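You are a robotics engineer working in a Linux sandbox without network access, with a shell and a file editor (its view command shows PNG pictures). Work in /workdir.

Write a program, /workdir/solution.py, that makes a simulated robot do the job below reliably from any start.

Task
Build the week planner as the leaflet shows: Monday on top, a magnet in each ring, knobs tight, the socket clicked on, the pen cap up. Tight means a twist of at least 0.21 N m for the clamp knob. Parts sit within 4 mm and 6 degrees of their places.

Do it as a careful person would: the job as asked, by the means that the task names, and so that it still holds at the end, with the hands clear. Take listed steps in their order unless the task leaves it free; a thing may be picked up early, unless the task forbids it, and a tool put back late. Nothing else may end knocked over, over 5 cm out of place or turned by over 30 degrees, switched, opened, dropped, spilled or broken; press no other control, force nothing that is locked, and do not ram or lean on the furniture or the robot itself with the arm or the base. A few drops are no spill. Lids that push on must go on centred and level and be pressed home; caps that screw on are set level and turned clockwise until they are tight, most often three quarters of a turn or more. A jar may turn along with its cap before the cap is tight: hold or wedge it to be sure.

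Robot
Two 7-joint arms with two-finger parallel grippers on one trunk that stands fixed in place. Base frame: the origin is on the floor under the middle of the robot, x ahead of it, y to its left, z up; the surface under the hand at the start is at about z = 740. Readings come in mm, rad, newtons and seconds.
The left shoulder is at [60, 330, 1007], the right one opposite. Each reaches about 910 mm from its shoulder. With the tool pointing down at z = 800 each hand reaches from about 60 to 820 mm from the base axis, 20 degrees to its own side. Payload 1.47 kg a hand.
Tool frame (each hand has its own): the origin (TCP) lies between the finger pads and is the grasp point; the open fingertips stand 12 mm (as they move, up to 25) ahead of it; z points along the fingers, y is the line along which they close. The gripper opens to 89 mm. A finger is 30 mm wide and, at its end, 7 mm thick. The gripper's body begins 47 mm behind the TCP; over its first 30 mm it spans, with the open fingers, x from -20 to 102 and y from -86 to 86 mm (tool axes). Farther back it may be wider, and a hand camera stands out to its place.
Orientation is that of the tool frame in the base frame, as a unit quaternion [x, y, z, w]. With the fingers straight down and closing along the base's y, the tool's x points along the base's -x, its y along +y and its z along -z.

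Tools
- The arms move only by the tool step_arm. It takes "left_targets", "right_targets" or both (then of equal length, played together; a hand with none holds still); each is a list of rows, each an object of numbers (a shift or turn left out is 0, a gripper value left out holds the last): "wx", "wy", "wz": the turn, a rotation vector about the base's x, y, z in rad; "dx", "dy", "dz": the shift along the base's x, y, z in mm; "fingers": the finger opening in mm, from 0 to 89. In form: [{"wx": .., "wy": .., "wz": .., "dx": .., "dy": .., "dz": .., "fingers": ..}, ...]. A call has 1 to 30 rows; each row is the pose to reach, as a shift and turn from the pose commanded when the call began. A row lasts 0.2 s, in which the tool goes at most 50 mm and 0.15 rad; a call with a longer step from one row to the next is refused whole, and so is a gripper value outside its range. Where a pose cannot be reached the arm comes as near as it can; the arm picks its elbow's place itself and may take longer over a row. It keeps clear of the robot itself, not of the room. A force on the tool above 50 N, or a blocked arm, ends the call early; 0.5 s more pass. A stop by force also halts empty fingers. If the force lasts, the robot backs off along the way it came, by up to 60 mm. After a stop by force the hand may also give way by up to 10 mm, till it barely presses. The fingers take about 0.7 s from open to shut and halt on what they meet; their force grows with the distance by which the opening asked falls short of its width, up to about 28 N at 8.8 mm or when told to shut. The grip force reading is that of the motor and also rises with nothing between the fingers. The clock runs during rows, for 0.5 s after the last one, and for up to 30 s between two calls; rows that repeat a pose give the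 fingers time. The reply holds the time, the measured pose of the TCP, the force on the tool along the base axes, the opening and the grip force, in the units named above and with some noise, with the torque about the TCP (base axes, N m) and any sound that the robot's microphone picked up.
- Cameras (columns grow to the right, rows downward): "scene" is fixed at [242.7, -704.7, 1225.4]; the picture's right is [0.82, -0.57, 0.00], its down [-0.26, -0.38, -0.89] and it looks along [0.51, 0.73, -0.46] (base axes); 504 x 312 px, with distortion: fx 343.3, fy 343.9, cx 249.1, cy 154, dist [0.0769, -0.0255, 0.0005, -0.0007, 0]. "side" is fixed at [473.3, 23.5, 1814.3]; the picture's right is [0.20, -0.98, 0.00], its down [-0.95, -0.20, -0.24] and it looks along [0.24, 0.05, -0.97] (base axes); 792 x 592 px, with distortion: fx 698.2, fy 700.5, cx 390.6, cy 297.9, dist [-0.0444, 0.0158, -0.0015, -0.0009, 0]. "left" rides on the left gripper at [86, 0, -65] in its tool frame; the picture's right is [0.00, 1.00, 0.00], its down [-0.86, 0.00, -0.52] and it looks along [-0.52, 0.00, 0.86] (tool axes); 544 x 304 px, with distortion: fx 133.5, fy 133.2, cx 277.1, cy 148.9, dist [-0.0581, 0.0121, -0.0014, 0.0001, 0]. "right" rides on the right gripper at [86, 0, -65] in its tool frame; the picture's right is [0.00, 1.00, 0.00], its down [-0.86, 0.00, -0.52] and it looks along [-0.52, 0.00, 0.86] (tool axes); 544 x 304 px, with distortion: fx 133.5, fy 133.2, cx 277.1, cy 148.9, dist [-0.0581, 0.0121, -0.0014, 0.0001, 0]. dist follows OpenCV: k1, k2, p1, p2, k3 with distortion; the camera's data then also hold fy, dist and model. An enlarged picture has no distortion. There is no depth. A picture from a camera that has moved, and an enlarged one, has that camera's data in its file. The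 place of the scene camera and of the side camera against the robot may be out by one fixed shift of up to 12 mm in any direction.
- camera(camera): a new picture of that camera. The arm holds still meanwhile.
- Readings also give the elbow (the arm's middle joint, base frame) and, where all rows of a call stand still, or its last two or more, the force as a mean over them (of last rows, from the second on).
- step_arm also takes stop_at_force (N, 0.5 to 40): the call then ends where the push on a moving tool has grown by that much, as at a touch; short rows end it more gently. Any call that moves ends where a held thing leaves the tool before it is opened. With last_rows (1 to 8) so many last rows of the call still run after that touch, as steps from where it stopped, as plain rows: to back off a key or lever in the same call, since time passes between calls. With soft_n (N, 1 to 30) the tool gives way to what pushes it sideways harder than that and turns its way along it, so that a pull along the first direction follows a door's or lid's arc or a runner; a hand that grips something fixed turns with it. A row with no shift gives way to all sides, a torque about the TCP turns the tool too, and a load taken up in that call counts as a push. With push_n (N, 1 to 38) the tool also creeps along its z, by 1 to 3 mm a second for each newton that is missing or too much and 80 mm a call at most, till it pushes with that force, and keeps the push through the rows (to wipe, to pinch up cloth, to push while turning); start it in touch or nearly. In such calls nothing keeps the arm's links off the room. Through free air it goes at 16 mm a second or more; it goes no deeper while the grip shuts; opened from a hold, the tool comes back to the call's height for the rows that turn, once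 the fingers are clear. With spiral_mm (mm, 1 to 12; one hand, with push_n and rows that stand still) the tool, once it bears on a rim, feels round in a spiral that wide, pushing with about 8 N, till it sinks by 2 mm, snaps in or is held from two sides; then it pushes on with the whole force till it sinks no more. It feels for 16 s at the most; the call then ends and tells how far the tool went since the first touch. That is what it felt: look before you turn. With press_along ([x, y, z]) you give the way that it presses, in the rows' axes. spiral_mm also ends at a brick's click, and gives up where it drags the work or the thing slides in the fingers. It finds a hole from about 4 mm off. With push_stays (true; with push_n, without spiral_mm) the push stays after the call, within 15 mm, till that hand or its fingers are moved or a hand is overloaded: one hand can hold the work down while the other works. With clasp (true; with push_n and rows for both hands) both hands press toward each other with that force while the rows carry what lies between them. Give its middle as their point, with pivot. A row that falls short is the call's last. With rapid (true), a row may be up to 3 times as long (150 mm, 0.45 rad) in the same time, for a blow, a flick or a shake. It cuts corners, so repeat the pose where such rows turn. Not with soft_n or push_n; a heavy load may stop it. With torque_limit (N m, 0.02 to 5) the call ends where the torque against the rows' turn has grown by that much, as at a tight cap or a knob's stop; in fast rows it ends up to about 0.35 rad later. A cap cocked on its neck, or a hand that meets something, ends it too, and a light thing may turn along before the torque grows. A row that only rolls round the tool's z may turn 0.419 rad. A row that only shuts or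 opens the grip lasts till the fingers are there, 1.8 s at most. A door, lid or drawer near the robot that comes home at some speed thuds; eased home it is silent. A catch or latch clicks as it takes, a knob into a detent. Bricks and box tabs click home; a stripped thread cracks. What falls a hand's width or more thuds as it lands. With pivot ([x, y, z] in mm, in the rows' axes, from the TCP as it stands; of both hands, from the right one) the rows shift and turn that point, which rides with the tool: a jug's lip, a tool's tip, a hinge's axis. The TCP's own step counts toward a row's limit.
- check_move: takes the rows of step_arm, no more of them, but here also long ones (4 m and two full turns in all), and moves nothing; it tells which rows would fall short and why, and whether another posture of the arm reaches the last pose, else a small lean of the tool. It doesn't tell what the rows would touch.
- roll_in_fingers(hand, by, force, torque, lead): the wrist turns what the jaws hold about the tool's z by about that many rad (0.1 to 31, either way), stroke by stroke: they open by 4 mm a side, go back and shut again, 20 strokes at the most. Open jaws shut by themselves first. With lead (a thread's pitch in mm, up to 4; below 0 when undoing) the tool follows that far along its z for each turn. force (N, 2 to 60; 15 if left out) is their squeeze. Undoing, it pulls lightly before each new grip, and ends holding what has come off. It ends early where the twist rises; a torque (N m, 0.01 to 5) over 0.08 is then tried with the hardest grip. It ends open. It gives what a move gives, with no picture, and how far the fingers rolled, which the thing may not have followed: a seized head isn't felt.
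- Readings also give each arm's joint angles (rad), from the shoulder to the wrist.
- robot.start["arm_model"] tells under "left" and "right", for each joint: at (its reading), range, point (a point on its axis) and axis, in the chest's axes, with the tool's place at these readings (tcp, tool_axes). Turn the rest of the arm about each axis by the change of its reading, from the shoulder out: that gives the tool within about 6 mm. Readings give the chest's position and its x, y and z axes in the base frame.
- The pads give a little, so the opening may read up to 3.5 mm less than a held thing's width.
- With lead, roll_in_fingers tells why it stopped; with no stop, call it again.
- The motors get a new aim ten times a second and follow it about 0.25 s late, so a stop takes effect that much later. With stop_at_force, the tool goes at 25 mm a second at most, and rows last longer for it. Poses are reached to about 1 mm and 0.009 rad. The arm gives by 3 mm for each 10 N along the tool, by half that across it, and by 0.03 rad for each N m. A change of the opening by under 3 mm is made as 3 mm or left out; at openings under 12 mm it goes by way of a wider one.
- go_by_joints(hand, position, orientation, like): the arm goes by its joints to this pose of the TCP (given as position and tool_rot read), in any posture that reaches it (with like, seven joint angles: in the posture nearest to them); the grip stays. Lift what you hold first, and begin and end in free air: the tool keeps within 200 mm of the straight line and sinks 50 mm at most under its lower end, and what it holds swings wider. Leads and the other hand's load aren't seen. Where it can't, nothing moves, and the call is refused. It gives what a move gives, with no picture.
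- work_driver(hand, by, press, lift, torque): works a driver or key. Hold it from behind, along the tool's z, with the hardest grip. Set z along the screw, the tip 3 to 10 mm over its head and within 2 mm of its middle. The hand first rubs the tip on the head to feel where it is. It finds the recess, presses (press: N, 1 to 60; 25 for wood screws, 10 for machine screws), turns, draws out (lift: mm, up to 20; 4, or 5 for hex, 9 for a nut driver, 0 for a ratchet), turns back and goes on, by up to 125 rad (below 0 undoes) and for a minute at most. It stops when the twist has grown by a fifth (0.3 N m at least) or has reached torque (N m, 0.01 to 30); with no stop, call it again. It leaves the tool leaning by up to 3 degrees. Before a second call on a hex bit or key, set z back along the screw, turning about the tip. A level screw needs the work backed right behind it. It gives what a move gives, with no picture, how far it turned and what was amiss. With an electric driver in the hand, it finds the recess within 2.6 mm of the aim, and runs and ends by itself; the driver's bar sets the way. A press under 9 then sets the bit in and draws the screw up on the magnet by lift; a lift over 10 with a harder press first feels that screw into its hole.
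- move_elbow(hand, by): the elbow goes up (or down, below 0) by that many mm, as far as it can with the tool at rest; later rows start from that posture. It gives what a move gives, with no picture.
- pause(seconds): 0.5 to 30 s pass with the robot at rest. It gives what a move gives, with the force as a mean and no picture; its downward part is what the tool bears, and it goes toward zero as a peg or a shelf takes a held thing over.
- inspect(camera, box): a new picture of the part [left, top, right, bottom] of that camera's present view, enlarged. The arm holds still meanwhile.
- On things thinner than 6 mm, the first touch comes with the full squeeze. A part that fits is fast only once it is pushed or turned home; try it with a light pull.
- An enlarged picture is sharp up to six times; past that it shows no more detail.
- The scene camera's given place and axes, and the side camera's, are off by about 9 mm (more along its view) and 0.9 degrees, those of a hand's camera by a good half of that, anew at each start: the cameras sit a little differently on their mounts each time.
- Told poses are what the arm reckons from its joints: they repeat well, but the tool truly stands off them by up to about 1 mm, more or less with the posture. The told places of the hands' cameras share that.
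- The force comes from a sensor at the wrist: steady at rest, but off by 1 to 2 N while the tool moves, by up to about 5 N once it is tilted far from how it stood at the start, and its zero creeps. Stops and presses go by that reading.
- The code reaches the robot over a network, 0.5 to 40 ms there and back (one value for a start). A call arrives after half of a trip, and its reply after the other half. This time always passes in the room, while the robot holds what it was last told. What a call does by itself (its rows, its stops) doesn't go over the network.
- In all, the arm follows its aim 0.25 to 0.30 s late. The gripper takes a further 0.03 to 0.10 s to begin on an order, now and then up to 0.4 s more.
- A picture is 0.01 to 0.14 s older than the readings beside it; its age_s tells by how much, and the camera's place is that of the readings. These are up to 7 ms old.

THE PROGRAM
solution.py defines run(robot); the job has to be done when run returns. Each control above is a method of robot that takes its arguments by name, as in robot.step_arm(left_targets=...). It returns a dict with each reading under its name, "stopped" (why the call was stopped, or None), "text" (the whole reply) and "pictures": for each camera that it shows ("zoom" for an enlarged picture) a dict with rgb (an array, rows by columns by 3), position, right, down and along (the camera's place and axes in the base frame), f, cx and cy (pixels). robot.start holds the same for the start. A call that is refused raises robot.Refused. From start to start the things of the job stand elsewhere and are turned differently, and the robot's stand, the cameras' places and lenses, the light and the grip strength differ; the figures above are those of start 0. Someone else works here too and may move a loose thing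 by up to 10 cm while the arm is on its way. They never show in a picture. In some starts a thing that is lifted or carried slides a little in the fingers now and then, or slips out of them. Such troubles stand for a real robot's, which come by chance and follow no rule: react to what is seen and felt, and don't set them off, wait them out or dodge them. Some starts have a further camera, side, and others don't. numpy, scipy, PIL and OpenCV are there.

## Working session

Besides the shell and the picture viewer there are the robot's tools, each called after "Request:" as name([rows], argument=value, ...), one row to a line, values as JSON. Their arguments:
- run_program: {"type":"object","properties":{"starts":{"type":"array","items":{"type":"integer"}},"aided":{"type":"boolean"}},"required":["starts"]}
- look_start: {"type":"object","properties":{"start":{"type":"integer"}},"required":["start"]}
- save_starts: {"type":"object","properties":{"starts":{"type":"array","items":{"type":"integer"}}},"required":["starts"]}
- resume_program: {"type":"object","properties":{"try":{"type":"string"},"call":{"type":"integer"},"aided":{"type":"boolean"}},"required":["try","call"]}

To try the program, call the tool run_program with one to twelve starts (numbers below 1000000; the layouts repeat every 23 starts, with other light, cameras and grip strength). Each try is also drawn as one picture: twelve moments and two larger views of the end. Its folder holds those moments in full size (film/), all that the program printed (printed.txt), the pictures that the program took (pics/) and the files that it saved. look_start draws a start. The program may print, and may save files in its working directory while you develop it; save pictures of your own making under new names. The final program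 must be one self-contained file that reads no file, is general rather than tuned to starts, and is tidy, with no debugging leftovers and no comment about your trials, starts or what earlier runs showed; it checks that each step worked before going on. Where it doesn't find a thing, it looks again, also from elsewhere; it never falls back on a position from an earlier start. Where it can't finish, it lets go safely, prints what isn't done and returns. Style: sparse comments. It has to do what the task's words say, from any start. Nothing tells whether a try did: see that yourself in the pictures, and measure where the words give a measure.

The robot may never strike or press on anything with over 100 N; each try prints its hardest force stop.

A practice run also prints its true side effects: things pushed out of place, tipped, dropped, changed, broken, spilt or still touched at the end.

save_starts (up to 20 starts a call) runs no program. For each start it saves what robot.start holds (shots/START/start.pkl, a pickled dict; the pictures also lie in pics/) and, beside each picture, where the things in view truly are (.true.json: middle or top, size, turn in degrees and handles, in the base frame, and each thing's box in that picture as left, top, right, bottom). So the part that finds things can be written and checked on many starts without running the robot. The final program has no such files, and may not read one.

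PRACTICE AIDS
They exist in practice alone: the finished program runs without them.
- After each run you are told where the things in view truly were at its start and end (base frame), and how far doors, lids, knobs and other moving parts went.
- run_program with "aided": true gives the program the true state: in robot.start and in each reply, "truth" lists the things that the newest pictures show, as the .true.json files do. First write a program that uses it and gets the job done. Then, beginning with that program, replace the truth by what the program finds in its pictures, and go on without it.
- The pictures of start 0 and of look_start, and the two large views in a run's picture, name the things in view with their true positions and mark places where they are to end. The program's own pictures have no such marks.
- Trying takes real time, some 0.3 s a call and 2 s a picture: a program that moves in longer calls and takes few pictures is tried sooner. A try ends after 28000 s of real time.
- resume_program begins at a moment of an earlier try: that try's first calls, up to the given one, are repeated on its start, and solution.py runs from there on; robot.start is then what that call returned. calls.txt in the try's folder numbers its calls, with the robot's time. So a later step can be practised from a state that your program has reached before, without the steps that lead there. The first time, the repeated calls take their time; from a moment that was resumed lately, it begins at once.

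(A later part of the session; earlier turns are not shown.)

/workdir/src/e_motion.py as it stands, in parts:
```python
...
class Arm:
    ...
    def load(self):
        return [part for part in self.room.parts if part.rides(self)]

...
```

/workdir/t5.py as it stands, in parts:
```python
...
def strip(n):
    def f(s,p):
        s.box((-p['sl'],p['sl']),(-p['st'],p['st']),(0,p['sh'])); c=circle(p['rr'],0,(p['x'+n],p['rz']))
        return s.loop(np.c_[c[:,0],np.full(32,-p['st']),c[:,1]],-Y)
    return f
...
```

View /workdir/runs/039_start12/film.png

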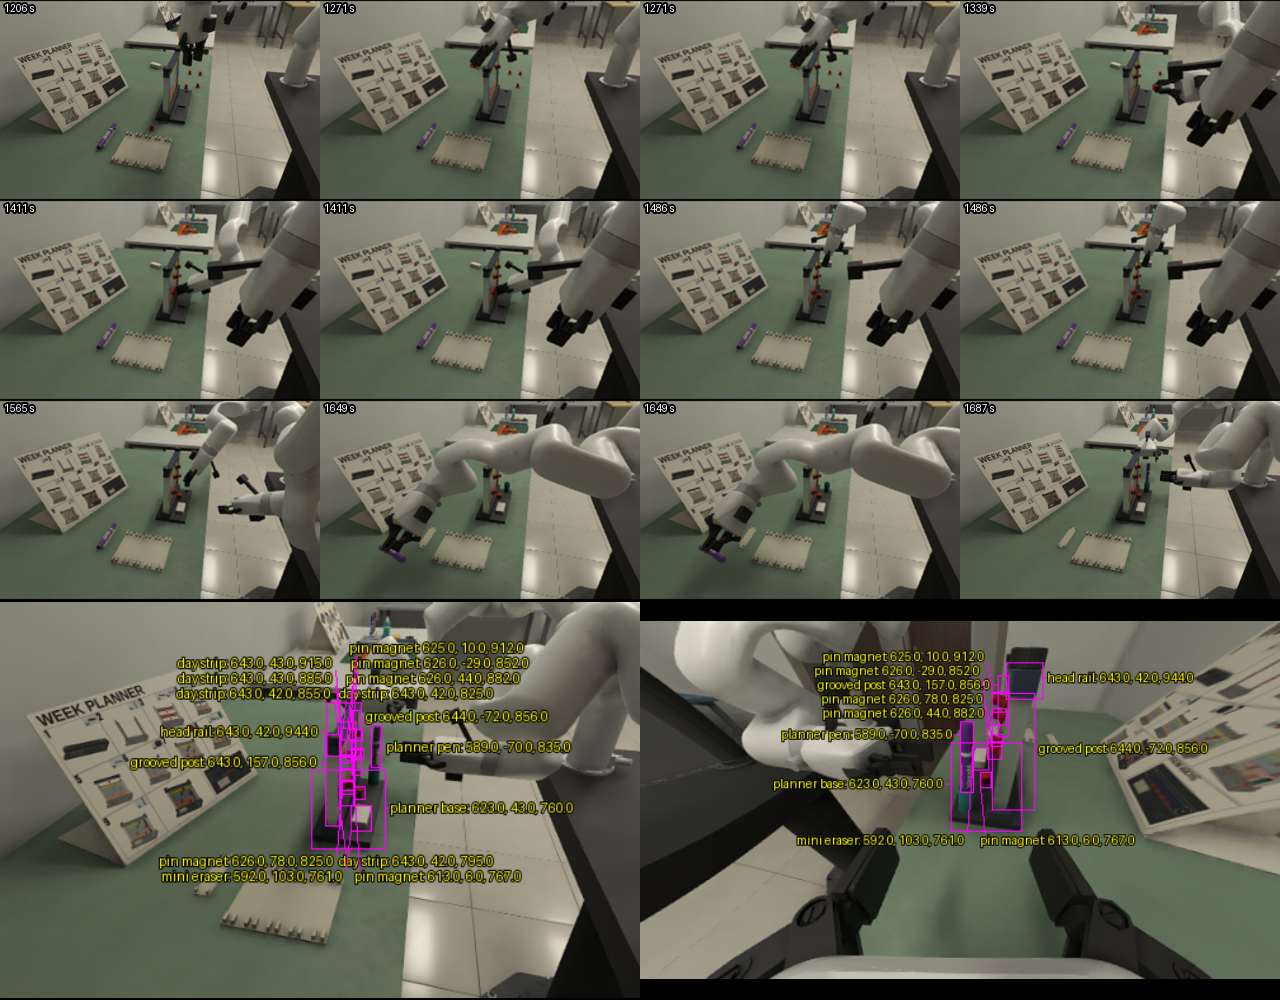

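```bash
cd /workdir
python3 - <<'E'
import pickle
L=pickle.load(open('/workdir/runs/039_start12/log.pkl','rb'))
print([(i,p['call']) for i,p in enumerate(L)])
E
cat show.py; cat src/c_vision.py
```

```text
[(0, 764), (1, 771), (2, 775), (3, 777), (4, 782), (5, 785), (6, 787), (7, 790), (8, 792), (9, 801), (10, 805), (11, 807), (12, 815), (13, 818), (14, 820), (15, 823), (16, 825), (17, 834), (18, 838), (19, 840), (20, 846), (21, 849), (22, 851), (23, 854), (24, 856), (25, 863), (26, 867), (27, 869), (28, 875), (29, 878), (30, 880), (31, 883), (32, 885), (33, 893), (34, 897), (35, 899), (36, 904), (37, 925), (38, 927), (39, 943), (40, 945), (41, 953), (42, 955), (43, 967), (44, 969), (45, 980), (46, 982), (47, 995), (48, 997), (49, 1011), (50, 1013), (51, 1021), (52, 1025), (53, 1027), (54, 1033), (55, 1038), (56, 1043), (57, 1047), (58, 1049), (59, 1057), (60, 1061), (61, 1082), (62, 1088), (63, 1092), (64, 1094), (65, 1099), (66, 1106), (67, 1161), (68, 1169), (69, 1173), (70, 1175), (71, 1183), (72, 1187), (73, 1211)]
from t10 import *
import os, glob, copy
def show(run,cols,w,idx,plain=False):
    if run.lstrip('-').isdigit(): run=os.path.basename(sorted(glob.glob('/workdir/runs/*'))[int(run)])
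    V=views(run); K=kinds(); ims=[]
    for i in idx:
        v=V[i]; last={}
        for name,g,T,s,a in v.p['fits']: last[name]=T
        items=[] if plain else [(K[n].shape,T) for n,T in last.items() if n in K]
        v.pose=v.p.get('pose2',v.pose)
        im=overlay(v,items=items,s=2)
        cv2.putText(im,str(i),(5,40),0,1.4,(0,255,255),3); ims.append(im)
    mont(ims,cols,'/workdir/tmp/m.png',w)
if __name__=='__main__':
    show(sys.argv[1],int(sys.argv[2]),int(sys.argv[3]),[int(a) for a in sys.argv[4:] if a!='p'],'p' in sys.argv)


# ---------------------------------------------------------------- pictures

# Hue and its tolerance in degrees, then the ranges of saturation and of brightness against the table's.
COLOURS = {
    'red': (0, 14, 0.45, 2, 0.35, 3), 'orange': (29, 10, 0.38, 2, 0.6, 3), 'yellow': (53, 9, 0.36, 2, 0.6, 3),
    'green': (113, 22, 0.235, 0.65, 0.7, 3), 'teal': (176, 13, 0.40, 2, 0.3, 3), 'blue': (208, 14, 0.22, 0.75, 0.8, 3),
    'navy': (220, 20, 0.19, 0.8, 0.12, 1.1), 'purple': (274, 18, 0.35, 2, 0.35, 3), 'pink': (341, 14, 0.18, 0.55, 0.6, 3),
    'wood': (38, 24, 0.08, 0.32, 0.5, 1.8), 'table': (123, 38, 0.05, 0.26, 0.3, 1.9),
    'dark': (None, 0, -1, 0.3, -1, 0.92), 'light': (None, 0, -1, 0.15, 0.8, 9), 'grey': (None, 0, -1, 0.3, -1, 9),
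}
TABLE_COLOUR = np.array([0.87, 1.0, 0.88])


def colour_match(image, colour, shade=1.0):
    image = image.astype(np.float32)
    hue, saturation, value = np.moveaxis(cv2.cvtColor(image, cv2.COLOR_RGB2HSV), -1, 0)
    centre, tolerance, pale, vivid, dim, bright = COLOURS[colour]
    if centre is None:
        slack = (0.022 + 0.016 * value - image[..., 1] + np.maximum(image[..., 0], image[..., 2])) / 0.025
    else:
        slack = (tolerance - np.abs((hue - centre + 180) % 360 - 180)) / 6
    slack = np.min([slack, (vivid - saturation) / 0.05, (saturation - pale) / 0.05,
                    (value - dim * shade) / 0.12, (bright - value) / 0.12], 0)
    return np.clip(slack + 0.5, 0, 1).astype(np.float32)


class View:
    """An undistorted picture, with the camera's pose and the boxes that stand in its way."""

    def __init__(self, picture, pose, white):
        self.rgb, self.pose, self.white, self.blockers = picture['rgb'], pose, white, Boxes.join([])
        self.f, self.centre = picture['f'], np.array([picture['cx'], picture['cy']])
        self.size = np.array(self.rgb.shape[1::-1])
        self.image = cv2.GaussianBlur(self.rgb.astype(np.float32), (0, 0), 0.6)
        self.tones, self.shade = {}, 1.0

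    @property
    def eye(self):
        return self.pose[:3, 3]

    def project(self, points):
        local = (points - self.eye) @ self.pose[:3, :3]
        return local[..., :2] / np.maximum(local[..., 2:], 1e-3) * self.f + self.centre

    def rays(self, pixels):
        flat = (np.asarray(pixels, float) - self.centre) / self.f
        return np.concatenate([flat, np.ones_like(flat[..., :1])], -1) @ self.pose[:3, :3].T

    def on_level(self, pixels, z):
        rays = self.rays(pixels)
        return self.eye + rays * (z - self.eye[2]) / np.minimum(rays[..., 2:], -1e-3)

    def inside(self, pixels, border=3):
        return np.all((pixels >= border) & (pixels < self.size - border), -1)

    def sees(self, points):
        return self.inside(self.project(points)) & ~self.blockers.hide(points, self.eye, 0.3)

    def block(self, boxes):
        self.blockers = boxes.only(boxes.distances(self.eye[None])[:, 0] > 25)
        return self

    def values(self, image, points):
        return sample(image, self.project(points)[None])[0]

    def tone(self, colour):
        """How well each pixel matches the named colour, from 0 to 1."""
        if colour not in self.tones:
            self.tones[colour] = colour_match(self.image / self.white, colour, self.shade)
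        return self.tones[colour]


def sample(image, pixels):
    pixels = pixels.astype(np.float32)
    return cv2.remap(image, pixels[..., 0], pixels[..., 1], cv2.INTER_LINEAR, borderMode=cv2.BORDER_REPLICATE)


class Trace:
    """The edges that a view should show of a shape, and the edges that it does show across them."""

    def __init__(self, shape, T, view, colour, axes, pivot, sigma, reach=None):
        eye = placed(inverse(T), view.eye)
        sight = unit(eye - shape.points)
        a, b = np.sum(sight * shape.n1, 1), np.sum(sight * shape.n2, 1)
        outline = (a > 0) != (b > 0)
        points = placed(T, shape.points)
        index = np.nonzero(np.where(shape.smooth, outline, np.maximum(a, b) > 0.03))[0]
        index = index[view.sees(points[index])]
        index = index[~hidden(shape.points[index], eye, shape.solids, -0.25)]
        index = index[::1 + len(index) // 600]
        self.count = len(index)
        if not self.count:
            return
        points, R = points[index], T[:3, :3]
        self.pixels = pixels = view.project(points)
        along = view.project(points + 0.1 * shape.tangents[index] @ R.T) - pixels
        self.weight = np.minimum(np.linalg.norm(along, axis=1) * 10 * shape.spacing / 2.5, 1)
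        along = unit(along)
        across = np.c_[-along[:, 1], along[:, 0]]
        outward = view.project(points + 0.1 * (shape.n1 + shape.n2)[index] @ R.T) - pixels
        across *= np.where(np.sum(outward * across, 1) < 0, -1, 1)[:, None]
        motions = [np.broadcast_to(axis, points.shape) for axis in axes.T]
        motions += [np.cross(axis, points - pivot) * np.pi / 180 for axis in axes.T]
        rates = [np.sum((view.project(points + 0.01 * m) - pixels) * across, 1) * 100 for m in motions]
        self.rates = np.stack(rates + [outline[index] * view.f / ((points - view.eye) @ view.pose[:3, 2])], 1)
        if reach is None:
            reach = np.clip(3 * np.percentile(np.linalg.norm(self.rates * sigma, axis=1), 90), 4, 60)
        self.reach = reach = int(np.ceil(reach))
        steps = np.arange(-reach - 1, reach + 1.1, 0.5)
        grid = pixels[:, None] + steps[:, None] * across[:, None]
        profile = sum(sample(view.image, grid + k * along[:, None]) for k in (-1.5, 0, 1.5)) / 3
        faint = 0.03 * np.linalg.norm(profile[:, 2:-2], axis=2) + 2.5
        slope = np.linalg.norm(profile[:, 2:] - profile[:, :-2], axis=2)
        left, middle, right = slope[:, :-2], slope[:, 1:-1], slope[:, 2:]
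        self.offsets = steps[2:-2] + 0.25 * (left - right) / np.minimum(left - 2 * middle + right, -1e-6)
        self.peaks = ((middle >= left) & (middle > right)) * middle ** 2 / (middle ** 2 + faint ** 2)
        if colour:
            grid, doubt = grid[:, 2:-2], 0.25 if colour == 'light' else 0.5
            inner, outer = (sample(view.tone(colour), grid + k * across[:, None]) for k in (-2, 2))
            self.peaks *= np.where(outline[index, None], (0.15 + 0.85 * inner) * (1 - doubt * outer),
                                   0.15 + 0.55 * np.maximum(inner, outer))

    def votes(self, moves, slack):
        spread = maximum_filter1d(self.peaks, 1 + 4 * int(slack), axis=1)
        spread = cv2.blur(spread, (1 + 2 * int(slack), 1)) * (self.weight * self.stake)[:, None]
        column = np.clip(np.rint((moves @ self.rates.T + self.reach) * 2), 0, 4 * self.reach).astype(int)
        return spread[np.arange(self.count), column].sum(1)

    def match(self, move, slack):
        error = self.offsets - (self.rates @ move)[:, None]
        strength = self.peaks / (1 + (error / slack) ** 2) ** 2
        rows, best = np.arange(self.count), strength.argmax(1)
        return self.offsets[rows, best], strength[rows, best] * self.weight


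class Fit:
    """The pose near a guess at which a shape's edges lie on the edges in the views.

    shots pairs the shape with each view. sigma tells how far the guess may be out: along the axes in mm,
    then about them in degrees. A seventh unknown lets the whole outline look a little fat or thin.
    """

    def __init__(self, shots, guess, sigma, colour=None, axes=np.eye(3), pivot=None):
        self.sigma = sigma = np.maximum(np.r_[sigma, 0.2], 1e-3)
        self.pose, self.score, self.count, self.spread = guess, 0.0, 0, sigma
        pivot = placed(guess, shots[0][0].middle) if pivot is None else pivot
        total = np.zeros(7)
        for reach, slacks in ((None, (2, 1.5, 1)), (5, (2, 1, 0.7)), (3, (0.7, 0.5, 0.5))):
            traces = [Trace(shape, self.pose, view, colour, axes, pivot, sigma, reach) for shape, view in shots]
            self.traces = traces = [trace for trace in traces if trace.count]
            self.count = sum(trace.weight.sum() for trace in traces)
            if self.count < 4:
                self.score = 0.0
                return
            self.share_out()
            starts = self.search() if reach is None else [np.zeros(7)]
            move = max((self.descend(start, total, slacks) for start in starts), key=lambda r: r[0])[1]
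            self.pose = shifted(turned(self.pose, turn(axes @ np.radians(move[3:6])), pivot), axes @ move[:3])
            pivot, total = pivot + axes @ move[:3], np.r_[(total + move)[:6], 0]
        self.score = sum(trace.match(move, 1.5)[1] @ trace.stake for trace in traces) / self.count

    def share_out(self):
        """Gives more say to edges that alone fix a direction, such as the ends of a long part."""
        H = np.diag(self.sigma ** -2.0) + sum(t.rates.T @ (t.rates * t.weight[:, None]) for t in self.traces)
        levers = [np.sum(t.rates @ np.linalg.inv(H) * t.rates, 1) for t in self.traces]
        mean = sum(lever @ t.weight for lever, t in zip(levers, self.traces)) / self.count
        for lever, trace in zip(levers, self.traces):
            trace.stake = 0.5 + 0.5 * lever / mean

    def search(self):
        random = np.random.default_rng(0)
        moves = np.vstack([np.zeros(7), random.normal(size=(1500, 7)) * self.sigma * 1.2])
        slack = max(1, max(trace.reach for trace in self.traces) // 10)
        for scale in (0.3, 0.12, 0):
            votes = sum(trace.votes(moves, slack) for trace in self.traces) / self.count
            best = moves[np.argsort(0.003 * np.sum((moves / self.sigma) ** 2, 1) - votes)[:12]]
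            moves = np.vstack([best, np.repeat(best, 50, 0) + random.normal(size=(600, 7)) * self.sigma * scale])
            slack = max(1, slack // 2)
        return np.vstack([best[:3], np.zeros(7)])

    def descend(self, move, total, slacks):
        for slack in np.repeat(slacks, 2):
            H, g, support = np.diag(self.sigma ** -2.0), -total / self.sigma ** 2, 0
            for trace in self.traces:
                offsets, weights = trace.match(move, slack)
                H = H + 2 * trace.rates.T @ (trace.rates * weights[:, None])
                g = g + 2 * trace.rates.T @ (weights * offsets)
                support += weights @ trace.stake
            move = np.linalg.solve(H, g)
        self.spread = np.sqrt(np.diag(np.linalg.inv(H)))
        return support / self.count - 0.003 * np.sum(((total + move) / self.sigma) ** 2), move
```

```bash
cd /workdir && cat src/d_kit.py src/f_survey.py
```

```text
# ---------------------------------------------------------------- the kit

DAYS = {'Friday': 'orange', 'Thursday': 'pink', 'Wednesday': 'blue', 'Tuesday': 'green', 'Monday': 'yellow'}
RIDGE_Y, RIDGE_TOP, PLATE_TOP, HOLE_X, STUD_X = 20.0, 40.0, 16.0, 115.0, 119.5
POST_FOOT, POST_BODY, POST_LENGTH, STRIP_HEIGHT = 6.0, 187.0, 221.0, 30.0
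RAIL_TOP, POCKET_FLOOR, SOCKET_TOP, PEN_FLOOR, RACK_FLOOR = 213.0, 8.0, 64.0, 25.0, 4.0
POCKET, SOCKET_STUD = (-59.6, -30.7), (112.0, -35.0)


class Hold:
    """A way to pinch a part: the tool's pose in the part's frame, and the width between the pads.

    A loose part may also be met with the tool leaning, as the closing fingers then turn it into line.
    """

    def __init__(self, tool, width, cost, leans=()):
        self.tool, self.width, self.cost, self.leans = tool, width, cost, leans


class Kind:
    """What a sort of part looks like, how it can lie on the table and how it can be held."""

    def __init__(self, shape, colour, ups, round_=False, rolls=2, symmetry=1, shiny=False, cradle=0.0):
        self.shape, self.colour, self.round, self.shiny = shape.done(), colour, round_, shiny
        self.holds, self.marks, self.ups, self.cradle = [], [], [unit(np.array(up, float)) for up in ups], cradle
        self.long = long = Z if round_ else np.eye(3)[np.argmax(shape.high - shape.low)]
        self.slender = (shape.high - shape.low) @ long > 5 * np.median(shape.high - shape.low)
        across = X if long[2] else Z
        self.lookalikes = [turned(np.eye(4), about(across, flip) @ about(long, roll), shape.middle)
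                           for roll in np.arange(0, 360, 360 / rolls) for flip in (0, 180)]
        self.spins = [frame(R=about(Z, angle)) for angle in np.arange(0, 360, 360 / (24 if round_ else symmetry))]
        cloud = np.random.default_rng(0).uniform(shape.low, shape.high, (400, 3))
        self.inner = cloud[np.any([(cloud @ n.T < d - 1).all(1) for n, d in shape.solids], 0)][:80]

    def pinch(self, axis, width, points, toward, spread, depths, cost=0.0, leans=()):
        """Adds holds that close along the axis, the fingers pointing within spread degrees of toward."""
        opened = gripper_boxes(min(width + 7, 89))
        for angle, sign, (k, depth) in itertools.product(range(-spread, min(spread + 1, 180), 15), (1, -1),
                                                         enumerate(depths)):
            z = about(axis, angle) @ toward
            R = np.c_[np.cross(sign * axis, z), sign * axis, z]
            for point in np.array(points, float):
                tool = frame(point + z * (depth - fingertip(width)), R)
                if opened.at(tool).clearance(self.shape.boxes) > 0.4:
                    askew = abs((angle + 45) % 90 - 45) / 90
                    lever = np.linalg.norm(point - self.shape.middle) / 70
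                    leaning = [turned(tool, about(self.long, s * lean), point) for lean in leans for s in (1, -1)]
                    self.holds.append(Hold(tool, width, cost + 0.5 * k + askew + lever ** 2, leaning))
        return self

    def mark(self, x, y, z, normal, look, expected=1.0):
        """Adds a patch that shows a colour, or print, and so tells lookalike poses apart."""
        points = np.random.default_rng(0).uniform(*np.transpose([x, y, z]), (60, 3))
        self.marks.append((points[points[:, 0].argsort()], normal, look, expected))
        return self

    def resting(self, up, x=0.0, y=0.0, yaw=0.0):
        """The pose on the table with this side up and, at yaw 0, the longest side along x."""
        along = np.eye(3)[np.argmax((self.shape.high - self.shape.low) * (np.abs(up) < 0.5))]
        side = unit(np.cross(up, Z if self.round and abs(up[2]) < 0.5 else along))
        R = about(Z, yaw) @ np.array([np.cross(side, up), side, up])
        middle = R @ self.shape.middle
        return frame((x - middle[0], y - middle[1], TABLE - np.min(self.shape.corners @ up)), R)

    def mismatch(self, T, views):
        """How badly the marks in sight agree with this pose, and how many of them are in sight."""
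        errors = []
        for (points, normal, look, expected), view in itertools.product(self.marks, views):
            points = placed(T, points)
            sight = unit(view.eye - points[0])
            if self.round:
                points = points + self.shape.high[0] * unit(sight - T[:3, 2] * (sight @ T[:3, 2]))
            seen = view.sees(points)
            if seen.mean() > 0.7 and (normal is None or sight @ T[:3, :3] @ normal > 0.45):
                if look == 'print':
                    light = view.values(view.image, points[seen]).sum(1)
                    value = np.clip((np.abs(np.diff(light)).mean() / (light.mean() + 20) - 0.04) / 0.08, 0, 1)
                else:
                    value = view.values(view.tone(look), points[seen]).mean()
                errors.append(abs(value - expected))
        return np.mean(errors) if errors else 0.3, len(errors)

    def slid(self, T, view):
        """The pose, shifted along a long part's length, at which its colour ends where the part does."""
        low, high = np.sort(self.shape.hulls[0] @ self.long)[[0, -1]]
        section = self.inner - np.outer(self.inner @ self.long, self.long)
        depth = np.outer(np.linspace(0, 14, len(section)), self.long)
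        within = np.vstack([section + low * self.long + depth, section + high * self.long - depth])
        beyond = np.vstack([section + low * self.long - depth, section + high * self.long + depth])

        def contrast(shift):
            pose = T @ frame(shift * self.long)
            bare = beyond[~hidden(beyond, placed(inverse(pose), view.eye), self.shape.solids[:1], 0)]
            tones = [(view.values(view.tone(self.colour), p) - 0.5) @ view.sees(p) if len(p) else 0
                     for p in (placed(pose, within), placed(pose, bare))]
            return tones[0] - tones[1] - 0.15 * abs(shift) - 12 * (shift != 0)

        return T @ frame(max(range(-60, 61, 2), key=contrast) * self.long)

    def fill(self, T, views):
        """The share of the part's outline that has its colour."""
        points = placed(T, self.inner)
        tones = np.concatenate([view.values(view.tone(self.colour), points)[view.sees(points)] for view in views])
        return tones.mean() if len(tones) > 5 else 0.0


def base_kind():
    shape = Shape(3).box((-135, 135), (-60, 1), (1.9, 15)).box((-135, 135), (39, 60), (1.9, 15))
    shape.box((-135, 135), (1, 39), (1.9, 39.2)).cone((7, 7), (15, 23.4), SOCKET_STUD, (False, True))
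    for x in (-HOLE_X, HOLE_X):
        shape.loop(rectangle((x - 11.2, x + 11.2), (RIDGE_Y - 11.2, RIDGE_Y + 11.2), 38.2), Z)
    shape.loop(rectangle((POCKET[0] - 36.6, POCKET[0] + 36.6), (POCKET[1] - 17.6, POCKET[1] + 17.6), 15), Z)
    kind = Kind(shape, 'dark', [Z], rolls=1)
    kind.lookalikes = [np.eye(4), frame(R=about(Z, 180))]
    shape.corners[shape.corners[:, 2] < 2, 2] = 0
    return kind.pinch(Y, 38, [(x, RIDGE_Y, 28) for x in (-30, 0, 30)], -Z, 45, (7, 3, -1))


def post_kind():
    shape = Shape().box((-10.9, 10.9), (-10.9, 10.9), (0, POST_BODY))
    shape.cone((3.7, 3.7), (POST_BODY, POST_LENGTH - 0.4), (HOLE_X - STUD_X, 0), (False, True))
    for y in (-3.7, 3.7):
        shape.line((10.9, y, 0), (10.9, y, POST_BODY), X, X)
        for z, normal in ((0, -Z), (POST_BODY, Z)):
            shape.line((10.9, y, z), (2.5, y, z), normal, normal)
    kind = Kind(shape, 'light', [Y], rolls=4, shiny=True)
    kind.mark((-5.5, -3.5), (-1, 1), (194, 215), None, 'grey')
    kind.mark((3, 7), (-1, 1), (196, 215), None, 'grey', 0).mark((-7, 7), (-7, 7), (5, 25), None, 'grey')
    for axis in (X, Y):
        kind.pinch(axis, 22, [(0, 0, z) for z in (85, 110, 135)], np.cross(axis, Z), 180, (7, 2))
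        kind.pinch(axis, 22, [(0, 0, 170)], -Z, 30, (6,))
    return kind


def strip_kind(colour):
    kind = Kind(Shape(3).box((-111.6, 111.6), (-3, 3), (0.3, 29.6)), colour, [Z, Y])
    for x, normal in itertools.product((-1, 1), (-Y, Y)):
        kind.mark(sorted((97 * x, 78 * x)), 3 * normal[[1, 1]], (9, 21), normal, 'print', x < 0 and normal[1] < 0)
    kind.pinch(Y, 6, [(x, 0, 24) for x in range(-90, 91, 15)], -Z, 30, (8, 3), 0, (15, 30))
    for face in (Y, -Y):
        kind.pinch(Z, 30, [(x, 0, 15) for x in (-100, -85, -60, -35, 35, 60, 85, 100)], face, 0, (1.4,), 1.0)
    return kind


def rail_kind():
    shape = Shape(3).box((-135, 135), (-10.9, 10.9), (0.3, 19.6))
    for x, (z, normal) in itertools.product((-STUD_X, STUD_X), ((0.3, -Z), (19.6, Z))):
        shape.loop(circle(6.1, z, (x, 0), 16), normal)
    kind = Kind(shape, 'navy', [Z], rolls=4, symmetry=2)
    for side in (-1, 1):
        kind.mark((-70, 70), (11 * side,) * 2, (6, 14), side * Y, 'print')
        kind.mark((-70, 70), (-4, 4), (10 + 10 * side,) * 2, side * Z, 'print', 0)
    points = [(x, 0, 10) for x in (-60, -30, 0, 30, 60)]
    return kind.pinch(Y, 22, points, -Z, 45, (6, 1, -4)).pinch(Z, 20, points, Y, 180, (7,), 1.5)


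def knob_kind():
    shape = Shape(1.5).cone((15, 15), (0.3, 12.6)).loop(circle(5.25, 12.6), Z).loop(circle(5.25, 0.3), -Z)
    return Kind(shape, 'dark', [Z, X], True, 1).pinch(Y, 30, [(0, 0, 6.5)], -Z, 180, (3.5, -2, -6))


def magnet_kind():
    shape = Shape(1.5).cone((11, 11), (0, 3.4))
    for radii, heights in (((11, 6.9), (3.4, 6)), ((6.9, 6.9), (6, 16.7)), ((6.9, 8), (16.7, 18.6))):
        shape.cone(radii, heights, rims=(False, False))
    shape.cone((8, 8), (18.6, 22.6), rims=(False, True))
    return Kind(shape, 'red', [Z, (1, 0, 0.16)], True, 1).pinch(Y, 16, [(0, 0, 20)], -Z, 105, (11, 7, 4))


def eraser_kind():
    shape = Shape().box((-35, 35), (-16.7, 16.7), (0.3, 4)).box((-35, 35), (-16.7, 16.7), (4, 25.5))
    kind = Kind(shape, 'light', [Z, Y], symmetry=2).mark((-25, 25), (-10, 10), (26, 26), Z, 'light')
    kind.mark((-25, 25), (-10, 10), (0, 0), -Z, 'light', 0)
    for side in (-1, 1):
        kind.mark((-25, 25), (17 * side,) * 2, (0.5, 3), side * Y, 'light', 0)
    kind.pinch(X, 70, [(0, 0, 17)], -Z, 180, (8, 3, -3))
    return kind.pinch(Y, 33, [(0, 0, 15)], -Z, 180, (9, 3, -3)).pinch(Z, 26, [(0, 0, 13)], Y, 180, (9, 3))


def socket_kind():
    shape = Shape(1.5).cone((12.9, 12.9), (0.2, 47.8)).loop(circle(8.7, 47.8), Z).loop(circle(7, 0.2), -Z)
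    return Kind(shape, 'teal', [Z, X], True, 1).pinch(Y, 26, [(0, 0, 34)], -Z, 180, (10, 5))


def pen_kind():
    shape = Shape().cone((7.75, 7.75), (0.5, 133.3)).cone((7.75, 7.75), (94, 100))
    kind = Kind(shape, 'purple', [X], True, 1, cradle=3.0).mark((-2, 2), (-2, 2), (96, 98), None, 'purple', 0)
    return kind.pinch(Y, 16, [(0, 0, z) for z in (67, 82)], -Z, 180, (4, 1))


# ---------------------------------------------------------------- finding things

class Map:
    """Views laid out as seen from straight above."""
    CELL = 2.0
    XS, YS = np.arange(420, 1160, CELL), np.arange(-720, 720, CELL)

    def __init__(self, views):
        self.views, self.masks = views, []
        for view in views:
            pixels = np.stack(np.meshgrid(*(np.arange(2, size, 4) for size in view.size)), -1)
            clear = view.sees(view.on_level(pixels.reshape(-1, 2), TABLE + 45)).reshape(pixels.shape[:2])
            self.masks.append(cv2.resize(clear.astype(np.float32), tuple(view.size.tolist())))

    def tone(self, colour, z=TABLE):
        points = np.stack(np.broadcast_arrays(self.XS[:, None], self.YS, z), -1)
        total, weights = 0, 1e-9
        for view, mask in zip(self.views, self.masks):
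            pixels, sight = view.project(points), view.eye - points
            weight = sample(mask, pixels) * view.inside(pixels) * view.f ** 2 * (sight[..., 2] / np.sum(sight ** 2, 2)) ** 4
            weight = weight * 1e6
            total, weights = total + weight * sample(view.tone(colour), pixels), weights + weight
        return (total / weights).astype(np.float32)

    def where(self, cells):
        """From columns and rows to x and y."""
        return np.asarray(cells, float)[..., ::-1] * self.CELL + [self.XS[0], self.YS[0]]

    def largest(self, mask):
        """The places of the cells in the mask's largest patch."""
        count, labels, stats, _ = cv2.connectedComponentsWithStats(mask.astype(np.uint8))
        cells = np.argwhere(labels == 1 + stats[1:, cv2.CC_STAT_AREA].argmax()) if count > 1 else np.zeros((0, 2))
        return self.where(cells[:, ::-1])

    def table_edge(self):
        band = self.tone('table')[:, np.abs(self.YS) < 450] > 0.5
        return float(np.median(self.XS[band.argmax(0)][band.any(0)]))

    def leaflet(self):
        """The boxes that the leaflet stands in, leaning back from its front edge."""
        cells = self.largest((self.tone('light') > 0.5) & (self.XS[:, None] > 790) & (np.abs(self.YS) < 560))
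        if len(cells) < 1000:
            return Boxes.join([])
        front = cells[np.unique(cells[:, 1], return_index=True)[1]]
        lines = [np.polyfit(*pair.T[::-1], 1) for pair in map(np.array, itertools.combinations(front[::9], 2))]
        edge = max((front[np.abs(np.polyval(line, front[:, 1]) - front[:, 0]) < 3] for line in lines
                    if abs(line[0]) < 0.6), key=len)
        (_, a), (_, b), line = edge[0], edge[-1], np.polyfit(edge[:, 1], edge[:, 0], 1)
        T = frame((np.polyval(line, (a + b) / 2), (a + b) / 2, TABLE), about(Z, -np.degrees(np.arctan(line[0]))))
        half = (b - a) / T[0, 0] / 2 + 8
        return Boxes.spanning([[(0.3 * z - 6, 300), (-half, half), (z, z + 80)] for z in range(0, 320, 80)]).at(T)

    def rack(self, edge):
        """The box round the low wooden rack that the strips stand in."""
        wood = ((self.tone('wood', TABLE + 4) > 0.5) & (self.XS[:, None] > edge + 10)).astype(np.uint8)
        wood = cv2.morphologyEx(wood, cv2.MORPH_OPEN, np.ones((3, 3)))
        cells = self.largest(cv2.morphologyEx(wood, cv2.MORPH_CLOSE, np.ones((15, 15))))
        if len(cells) < 500:
            return Boxes.join([])
        (x, y), (length, width), yaw = cv2.minAreaRect(cells.astype(np.float32))
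        limits = [(-length / 2 - 3, length / 2 + 3), (-width / 2 - 3, width / 2 + 3), (0, 17)]
        return Boxes.spanning(limits).at(frame((x, y, TABLE), about(Z, yaw)))

    def guesses(self, kind, up, allowed, count):
        """Poses, with their merits, at which a part with this side up would cover a patch of its colour."""
        corners = placed(kind.resting(up), kind.shape.corners)
        length, width = np.ptp(corners[:, :2], axis=0) / 2
        top = corners[:, 2].max() if width < 40 else TABLE + PLATE_TOP
        tone = self.tone(kind.colour, top) * allowed
        column, row, columns, rows = cv2.boundingRect(cv2.medianBlur((tone > 0.4).astype(np.uint8), 3))
        if not rows:
            return []
        tone, disc = tone[row:row + rows, column:column + columns], kind.round and abs(up[2]) > 0.5
        steps = np.arange(-(np.hypot(length, width) + 8) // self.CELL, 0) * self.CELL
        x, y = np.meshgrid(*[np.r_[steps, 0, -steps[::-1]]] * 2, indexing='ij')
        best, yaws = np.zeros_like(tone), np.zeros_like(tone)
        for yaw in [0] if disc else np.arange(-90, 90, np.clip(25 * width / length, 2.5, 10) if width < 40 else 4):
            u, v, _ = np.tensordot(about(Z, -yaw), [x, y, 0 * x], 1)
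            outside = np.hypot(x, y) - width if disc else np.maximum(np.abs(u) - length, np.abs(v) - width)
            inner, rim = outside < 0, (outside > 1.5) & (outside < 7)
            kernel = (inner / inner.sum() - 0.7 * rim / rim.sum()).astype(np.float32)
            match = cv2.filter2D(tone, -1, kernel, borderType=cv2.BORDER_CONSTANT)
            yaws[match > best], best = yaw, np.maximum(best, match)
        found = []
        while len(found) < count and best.max() > 0.22:
            i, j = np.unravel_index(best.argmax(), best.shape)
            found.append((best[i, j], kind.resting(up, *self.where((j + column, i + row)), yaws[i, j])))
            cv2.ellipse(best, (int(j), int(i)), (int(width / 2 + 4), int(length / 2)), -float(yaws[i, j]), 0, 360, 0, -1)
        return found


class Sighting:
    """A part's pose as fitted to the views, and how well they bear it out."""

    def __init__(self, kind, guess, views, sigma, axes=np.eye(3), pivot=None):
        self.kind, self.views, self.frame = kind, views, (axes, pivot)
        self.mirrors = kind.shiny and placed(guess, kind.shape.middle)[2] > TABLE + 30
        self.fit = Fit([(kind.shape, view) for view in views], guess, sigma, not self.mirrors and kind.colour, axes, pivot)
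        self.pose, self.quality, self.mismatch, self.marks = self.fit.pose, self.fit.score, 0.3, 0
        if not self.mirrors:
            self.quality *= min(1.0, 0.25 + 1.25 * kind.fill(self.pose, views))
            self.mismatch, self.marks = kind.mismatch(self.pose, views)

    def or_slid(self, sigma):
        """Tries a long part shifted along its length to where its colour ends."""
        pose = self.kind.slid(self.pose, self.views[0]) if self.kind.slender and not self.mirrors else self.pose
        other = Sighting(self.kind, pose, self.views, sigma, *self.frame) if gap(pose, self.pose)[0] > 3 else self
        return other if other.quality > self.quality + 0.1 else self

    def best_lookalike(self, sigma, bias=0.04):
        """Tries the part turned over and round; the present pose stays unless another is clearly better."""
        others = [Sighting(self.kind, self.pose @ flip, self.views, sigma) for flip in self.kind.lookalikes[1:]]
        return max([self] + others, key=lambda s: s.quality - 0.6 * s.mismatch + bias * (s is self))
```

```bash
cd /workdir && python3 show.py -1 3 400 8 16 38 44 50 36 p
```

```text
(no output)
```

View /workdir/tmp/m.png

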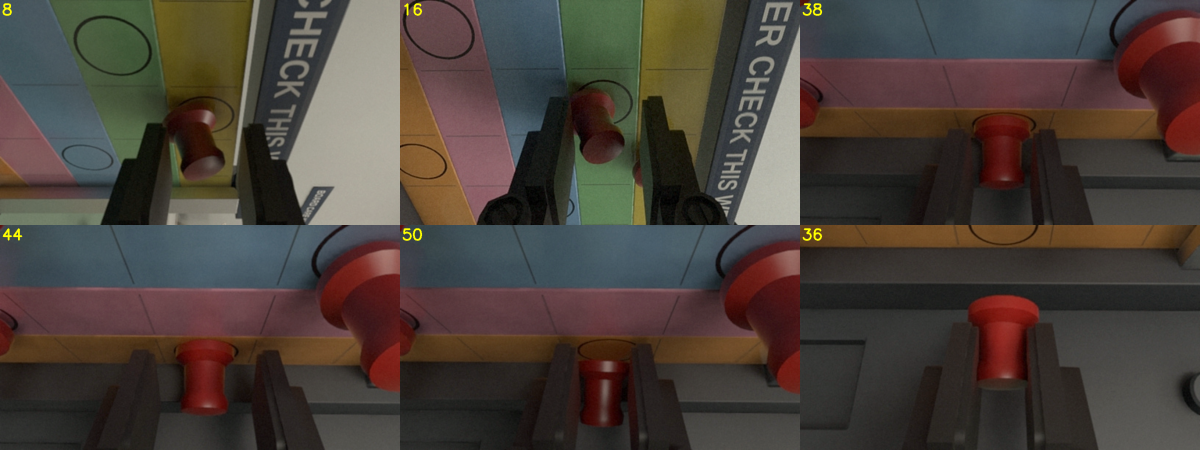

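```bash
cd /workdir && for d in runs/0[23]*; do [ -f $d/dev.txt ] && echo "$d steps=$(grep -c STEP $d/dev.txt) takes=$(grep -c TAKE $d/dev.txt) $(grep -h 'TROUBLE\|left the tool\|thud\|slid' $d/dev.txt | grep -v 'no magnet is' | cut -c1-90 | sed 's/TROUBLE the//' | head -4 | tr '\n' ';')"; done; grep -h -B1 'lined' runs/0[23]*/dev.txt | grep ' see ' | sed 's/  */ /g' | awk '{print}' | python3 -c "
import sys,re
for l in sys.stdin:
    m=re.findall(r'\[([^\]]*)\]',l)
    try: d=[float(x) for x in m[-2].split()]; r=[float(x) for x in m[-1].split()]
    except: continue
    if max(map(abs,d))>2.5 or max(map(abs,r))>1.5: print(l.strip())
" | head -30
```

```text
runs/020_start1 steps=0 takes=10 [115]   ~ step_arm stopped in row 3 (right hand): the held thing left the tool; the comman;[115]  post has slipped out;[244]  Friday strip does not go in;[340]  Friday strip does not go in;
runs/021_start0 steps=0 takes=7 [246]  post is not in its place;
runs/022_start0 steps=0 takes=7 [417]  Wednesday strip is not in its place;[487]   ~ step_arm heard: thud;[489]  Wednesday strip is not in its place;[489] CRASH line 1838, in run | try: main(robot) | File "solution.py", line 1845, in main ;
runs/023_start0 steps=0 takes=2 [379]  base is not where it was;[430]  base is not where it was;
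runs/024_start0 steps=0 takes=0 
runs/025_start0 steps=0 takes=15 [105]   ~ go_by_joints stopped (left hand): the held thing left the tool; the commanded po;[105]  left arm was stopped on its way;[560] TROUBLE something is in the way of the head rail;[585]   ~ go_by_joints heard: thud | stopped (right hand): the held thing left the tool; t;
runs/026_start2 steps=0 takes=11 [94]  base is out of reach;[107]  base is out of reach;[123]  base is out of reach;[139]  base is out of reach;
runs/027_start9 steps=0 takes=19 [59]  magnet is not between the fingers;[137] TROUBLE something is in the way of the base;[161] TROUBLE something is in the way of the base;[185] TROUBLE something is in the way of the base;
runs/028_start0 steps=19 takes=32 [534]   ~ go_by_joints heard: thud | stopped (right hand): the held thing left the tool; t;[534]  right arm was stopped on its way;[858]  magnet is not in its place;[890]   ~ go_by_joints heard: thud;
runs/029_start1 steps=22 takes=25 [192]   ~ step_arm stopped in row 3 (left hand): the held thing left the tool; the command;[192]  Wednesday strip has slipped out;[536]   ~ go_by_joints stopped (right hand): the held thing left the tool; the commanded p;[536]  right arm was stopped on its way;
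runs/030_start9 steps=6 takes=10 [361]  Thursday strip is out of reach;[379]  Thursday strip is out of reach;[395]  Thursday strip is out of reach;[411]  Thursday strip is out of reach;
runs/031_start4 steps=6 takes=11 [78]  magnet is not between the fingers;[470] re is no way to bring the magnet to its place;
runs/032_start4 steps=0 takes=5 
runs/033_start4 steps=0 takes=5 [377]  magnet is not where it was;[500] re is no way to bring the magnet to its place;
runs/034_start12 steps=14 takes=23 [274] TROUBLE go_by_joints was refused: it found no way there; nothing moved;[279] TROUBLE go_by_joints was refused: it found no way there; nothing moved;[801]  magnet has fallen off;[879]  magnet has fallen off;
runs/034_start3 steps=7 takes=10 [382]  Wednesday strip is out of reach;[396]  Wednesday strip is out of reach;[412]  Wednesday strip is out of reach;[428]  Wednesday strip is out of reach;
runs/035_start12 steps=6 takes=5 [764]  ring on the Monday strip is not to be seen;[787]  ring on the Monday strip is not to be seen;[1013]  magnet has fallen off;
runs/036_start12 steps=2 takes=12 [1193]  eraser does not go in;[1290]  eraser does not go in;[1385]  eraser does not go in;[1480]  eraser does not go in;
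runs/037_start12 steps=0 takes=0 
runs/038_start12 steps=6 takes=5 [1152]  magnet has fallen off;
runs/039_start12 steps=4 takes=9 
[209] see post [48] q 0.20 n 188 mm 0.33 d [ 4.51 0.03 -5.17] [-0. 0.58 -0.01]
[221] see post [49] q 0.21 n 190 mm 0.33 d [5.82 0.02 0.08] [ 0.01 0.32 -0.02]
[258] see orange [20] q 0.78 n 230 mm 0.00 d [0.38 0.53 2.81] [-0.11 -0.02 0.14]
[455] see blue [45] q 0.84 n 151 mm 0.00 d [ 0.49 4.01 -5.02] [ 0.99 -0.07 0.28]
[354] see pink [69] q 0.78 n 154 mm 0.00 d [ 0.45 0.2 -4.92] [ 0.02 -0.11 0.18]
[469] see green [81] q 0.87 n 155 mm 0.00 d [ 0.54 2.55 -3.6 ] [-0.14 -0.03 0.28]
[570] see eraser [155] q 0.11 n 94 mm 0.30 d [-7.68 1.08 -6.55] [ 0.12 0.92 -0. ]
[437] see green [72] q 0.91 n 154 mm 0.00 d [ 0.33 1.18 -2.79] [ 0.1 -0.03 0.26]
[620] see knob [99] q 0.21 n 27 mm 0.30 d [ 0.45 -1.78 -3.07] [-0.77 -0.21 0. ]
[703] see knob [110] q 0.21 n 29 mm 0.30 d [ 0.82 -3.04 -5.47] [-0.95 -0.26 -0. ]
[99] see post [27] q 0.75 n 220 mm 0.30 d [ 0.54 0.16 -1.58] [-0.02 -1.96 0.03]
[322] see pink [60] q 0.79 n 155 mm 0.00 d [ 0.29 -1.36 -3.82] [ 0.14 -0.08 0.16]
[493] see yellow [78] q 0.80 n 181 mm 0.00 d [-0.24 -0.13 -3.18] [ 3.19 0.1 -0.07]
[646] see knob [106] q 0.47 n 23 mm 0.30 d [ 1.34 -5.14 -1.47] [-2.95 -0.75 0. ]
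[729] see knob [110] q 0.57 n 23 mm 0.30 d [ 0.26 -0.81 -1.38] [1.61 0.41 0. ]
[1187] see pen [72] q 0.55 s 0.55 n 143 mm 0.30 d [ 2.58 0.14 -1.12] [ 0.06 -0.57 0.02]
```

```bash
cd /workdir && cat ed.py && cat src/a_geometry.py && sed -n 1,60p dry_hooks.py
```

```text
import glob
def sub(a,b,f=None):
    fs=[f] if f else [g for g in glob.glob('/workdir/src/*.py') if a in open(g).read()]
    assert len(fs)==1,(a,fs)
    s=open(fs[0]).read(); assert s.count(a)==1,(fs,a,s.count(a)); open(fs[0],'w').write(s.replace(a,b))
def span(a,b,new):
    """replace from the start of a up to the start of b (b=None: end of file)"""
    fs=[g for g in glob.glob('/workdir/src/*.py') if a in open(g).read()]; assert len(fs)==1,(a,fs)
    s=open(fs[0]).read(); assert s.count(a)==1,(a,s.count(a)); i=s.index(a); j=len(s) if b is None else s.index(b,i+1); open(fs[0],'w').write(s[:i]+new+s[j:])
"""Builds the week planner with two arms, guided by the hand cameras and the wrist force sensors."""
import itertools

import cv2
import numpy as np
from scipy.ndimage import maximum_filter1d
from scipy.spatial.transform import Rotation

TABLE = 740.0
MARGIN = 22.0
JOINT_WEIGHTS = np.array([1, 1, 0.8, 0.8, 0.55, 0.6, 0.35])

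# ---------------------------------------------------------------- geometry

X, Y, Z = np.eye(3)


def unit(v):
    return v / np.maximum(np.linalg.norm(v, axis=-1, keepdims=True), 1e-9)


def turn(vector):
    return cv2.Rodrigues(np.asarray(vector, float))[0]


def turn_vector(R):
    return Rotation.from_matrix(R).as_rotvec()


def about(axis, degrees):
    return turn(np.asarray(axis, float) * np.radians(degrees))


def frame(position=(0, 0, 0), R=np.eye(3)):
    T = np.eye(4)
    T[:3, :3], T[:3, 3] = R, position
    return T


def inverse(T):
    return frame(-T[:3, :3].T @ T[:3, 3], T[:3, :3].T)


def placed(T, points):
    return np.asarray(points, float) @ T[:3, :3].T + T[:3, 3]


def shifted(T, offset):
    return frame(T[:3, 3] + offset, T[:3, :3])


def turned(T, R, pivot):
    return frame(pivot + R @ (T[:3, 3] - pivot), R @ T[:3, :3])


def gap(A, B):
    """Distance in mm and angle in degrees between two poses."""
    cosine = np.clip((np.sum(A[:3, :3] * B[:3, :3]) - 1) / 2, -1, 1)
    return np.linalg.norm(A[:3, 3] - B[:3, 3]), np.degrees(np.arccos(cosine))


def heading(v):
    return np.degrees(np.arctan2(v[1], v[0]))


def tool_axes(yaw, pitch):
    """Fingers down and the camera toward yaw, then the fingers raised toward yaw by pitch."""
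    return about(Z, yaw) @ about(Y, -pitch) @ np.diag([1.0, -1, -1])


class Shape:
    """Convex solids, and sample points on the edges that a camera can see of them."""

    def __init__(self, spacing=2.0):
        self.spacing, self.rows, self.solids, self.hulls = spacing, [], [], []

    def line(self, a, b, n1, n2, smooth=False):
        a, b = np.asarray(a, float), np.asarray(b, float)
        length = np.linalg.norm(b - a)
        count = max(1, int(length / self.spacing))
        for s in (np.arange(count) + 0.5) / count:
            self.rows.append(np.r_[a + s * (b - a), (b - a) / length, n1, n2, smooth])
        return self

    def loop(self, points, normal):
        for a, b in zip(points, np.roll(points, -1, 0)):
            self.line(a, b, normal, normal)
        return self

    def solid(self, low, high, smooth=False, rims=(True, True)):
        sides = unit(np.cross(np.roll(low, -1, 0) - low, high - low))
        up = unit(np.cross(low[1] - low[0], low[2] - low[1]))
        for i in range(len(low)):
            self.line(low[i], high[i], sides[i - 1], sides[i], smooth)
            for ring, cap, shown in zip((low, high), (-up, up), rims):
                self.line(ring[i - 1], ring[i], sides[i - 1], cap, not shown)
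        normals = np.vstack([sides, -up, up])
        self.solids.append((normals, np.sum(normals * np.vstack([low, low[0], high[0]]), 1)))
        self.hulls.append(np.vstack([low, high]))
        return self

    def box(self, x, y, z):
        return self.solid(rectangle(x, y, z[0]), rectangle(x, y, z[1]))

    def cone(self, r, z, centre=(0, 0), rims=(True, True)):
        return self.solid(circle(r[0], z[0], centre), circle(r[1], z[1], centre), True, rims)

    def include(self, other, T):
        R = T[:3, :3]
        self.rows += [np.r_[placed(T, row[:3]), (row[3:12].reshape(3, 3) @ R.T).ravel(), row[12]] for row in other.rows]
        self.solids += [(normals @ R.T, offsets + normals @ R.T @ T[:3, 3]) for normals, offsets in other.solids]
        self.hulls += [placed(T, hull) for hull in other.hulls]

    def done(self):
        rows = np.array(self.rows)
        self.points, self.tangents, self.n1, self.n2 = np.split(rows[:, :12], 4, 1)
        self.smooth = rows[:, 12] > 0
        self.corners = np.vstack(self.hulls or [self.points])
        self.low, self.high = self.corners.min(0), self.corners.max(0)
        self.middle = (self.low + self.high) / 2
        self.boxes = Boxes.spanning([np.c_[hull.min(0), hull.max(0)] for hull in self.hulls])
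        return self


def rectangle(x, y, z):
    return np.array([(x[0], y[0], z), (x[1], y[0], z), (x[1], y[1], z), (x[0], y[1], z)], float)


def circle(radius, z, centre=(0, 0), count=32):
    a = np.arange(count) * 2 * np.pi / count
    return np.c_[centre[0] + radius * np.cos(a), centre[1] + radius * np.sin(a), np.full(count, z)]


def hidden(points, eye, solids, margin):
    """Which points have one of the convex solids, grown by margin, between them and the eye."""
    result = np.zeros(len(points), bool)
    for normals, offsets in solids:
        room, rate = offsets + margin - points @ normals.T, (eye - points) @ normals.T
        t = room / np.where(np.abs(rate) < 1e-9, 1e-9, rate)
        enter, leave = np.where(rate <= -1e-9, t, 0).max(1), np.where(rate > -1e-9, t, 1).min(1)
        result |= np.maximum(enter, 0) < np.minimum(leave, 1)
    return result


class Boxes:
    """Oriented boxes: centres, axes as columns, half sizes."""

    def __init__(self, centres, axes, halves):
        self.centres, self.axes, self.halves = centres, axes, halves

    @staticmethod
    def spanning(limits):
        limits = np.array(limits, float).reshape(-1, 3, 2)
        return Boxes(limits.mean(2), np.tile(np.eye(3), (len(limits), 1, 1)), np.ptp(limits, axis=2) / 2)

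    @staticmethod
    def join(groups):
        groups = [Boxes.spanning([])] + list(groups)
        return Boxes(*(np.concatenate([getattr(g, k) for g in groups]) for k in ('centres', 'axes', 'halves')))

    def at(self, T):
        return Boxes(placed(T, self.centres), T[:3, :3] @ self.axes, self.halves)

    def only(self, chosen):
        return Boxes(self.centres[chosen], self.axes[chosen], self.halves[chosen])

    def local(self, points):
        return (points[None] - self.centres[:, None]) @ self.axes

    def distances(self, points):
        """From each box (rows) to each point (columns)."""
        return np.linalg.norm(np.maximum(np.abs(self.local(points)) - self.halves[:, None], 0), axis=2)

    def clearance(self, other, enough=30.0):
        """Smallest gap between the two sets by separating axes; below zero where they overlap."""
        near = other.distances(self.centres) - np.linalg.norm(self.halves, axis=1) < enough
        j, i = np.nonzero(near)
        if not len(i):
            return enough
        A, B = self.axes[i].transpose(0, 2, 1), other.axes[j].transpose(0, 2, 1)
        axes = unit(np.concatenate([A, B, np.cross(A[:, :, None], B[:, None]).reshape(-1, 9, 3)], 1))
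        apart = np.abs(axes @ (self.centres[i] - other.centres[j])[..., None])
        extent = (np.abs(axes @ self.axes[i]) @ self.halves[i][..., None]
                  + np.abs(axes @ other.axes[j]) @ other.halves[j][..., None])
        gaps = np.where(np.abs(axes).sum(2) > 0.5, (apart - extent)[..., 0], -np.inf)
        return min(enough, gaps.max(1).min())

    def hide(self, points, eye, margin):
        start, size = self.local(points), self.halves[:, None] + margin
        ray = self.local(eye[None]) - start
        ray = np.where(np.abs(ray) < 1e-9, 1e-9, ray)
        a, b = (-size - start) / ray, (size - start) / ray
        return (np.maximum(np.minimum(a, b).max(2), 0) < np.minimum(np.maximum(a, b).min(2), 1)).any(0)
def find_rings(self):
    arm, faces = self.room.left, [placed(strip.pose, strip.kind.inner[:20]) for strip in self.strips]
    self.make_way(arm.other, self.base.centre)
    self.watch(arm, np.vstack(faces), self.base.pose[:3, 1], self.strips)
    for l,(s,x) in enumerate(zip(self.strips,(34,-36,70,0,34))): self.rings[l]=frame((x,-3,15),about(X,90))
Job.find_rings=find_rings
class Sighting0:
    def __init__(s, kind, pose, *a, **k): s.pose, s.quality = pose, 1
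import lib; lib.Sighting=Sighting0
def live(job, v):
    if isinstance(v, tuple) and len(v) == 2 and isinstance(v[0], str) and v[0][0] == '@':
        return job.room.parts[v[1]] if v[0] == '@part' else getattr(job.room, v[1]) if v[0] == '@arm' else Hold(**v[1]) if v[0] == '@hold' else Boxes(**v[1])
    if isinstance(v, dict): return {k: live(job, x) for k, x in v.items()}
    if isinstance(v, list): return [live(job, x) for x in v]
    return v
def load(run, call):
    _, st, readings, states = pickle.load(open(glob.glob(f'/workdir/runs/{run}*/ck_{call}.pkl')[0], 'rb'))
    robot = Dry(0); robot.start = st; job = Job(robot); robot.room = job.room; robot.notes = []; robot.takes = 0; robot.step = ''
    job.room.readings.update(readings)
    for o, d in zip([job, job.room, *job.room.arms, *job.room.parts], states): vars(o).update(live(job, d))
    return job
def fixt(job):
    for k in ('rack', 'leaflet'):
        b = job.room.fixtures[k]; print(k, b.centres[0].round(), b.halves[0].round(), round(heading(b.axes[0][:, 0])))

_drag=Handler.drag
def drag(s,part):
    a=part.centre; t=time.time(); r=_drag(s,part); print('  drag',r,a.round(),part.centre.round(),'%.1fs'%(time.time()-t)); return r
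Handler.drag=drag
```

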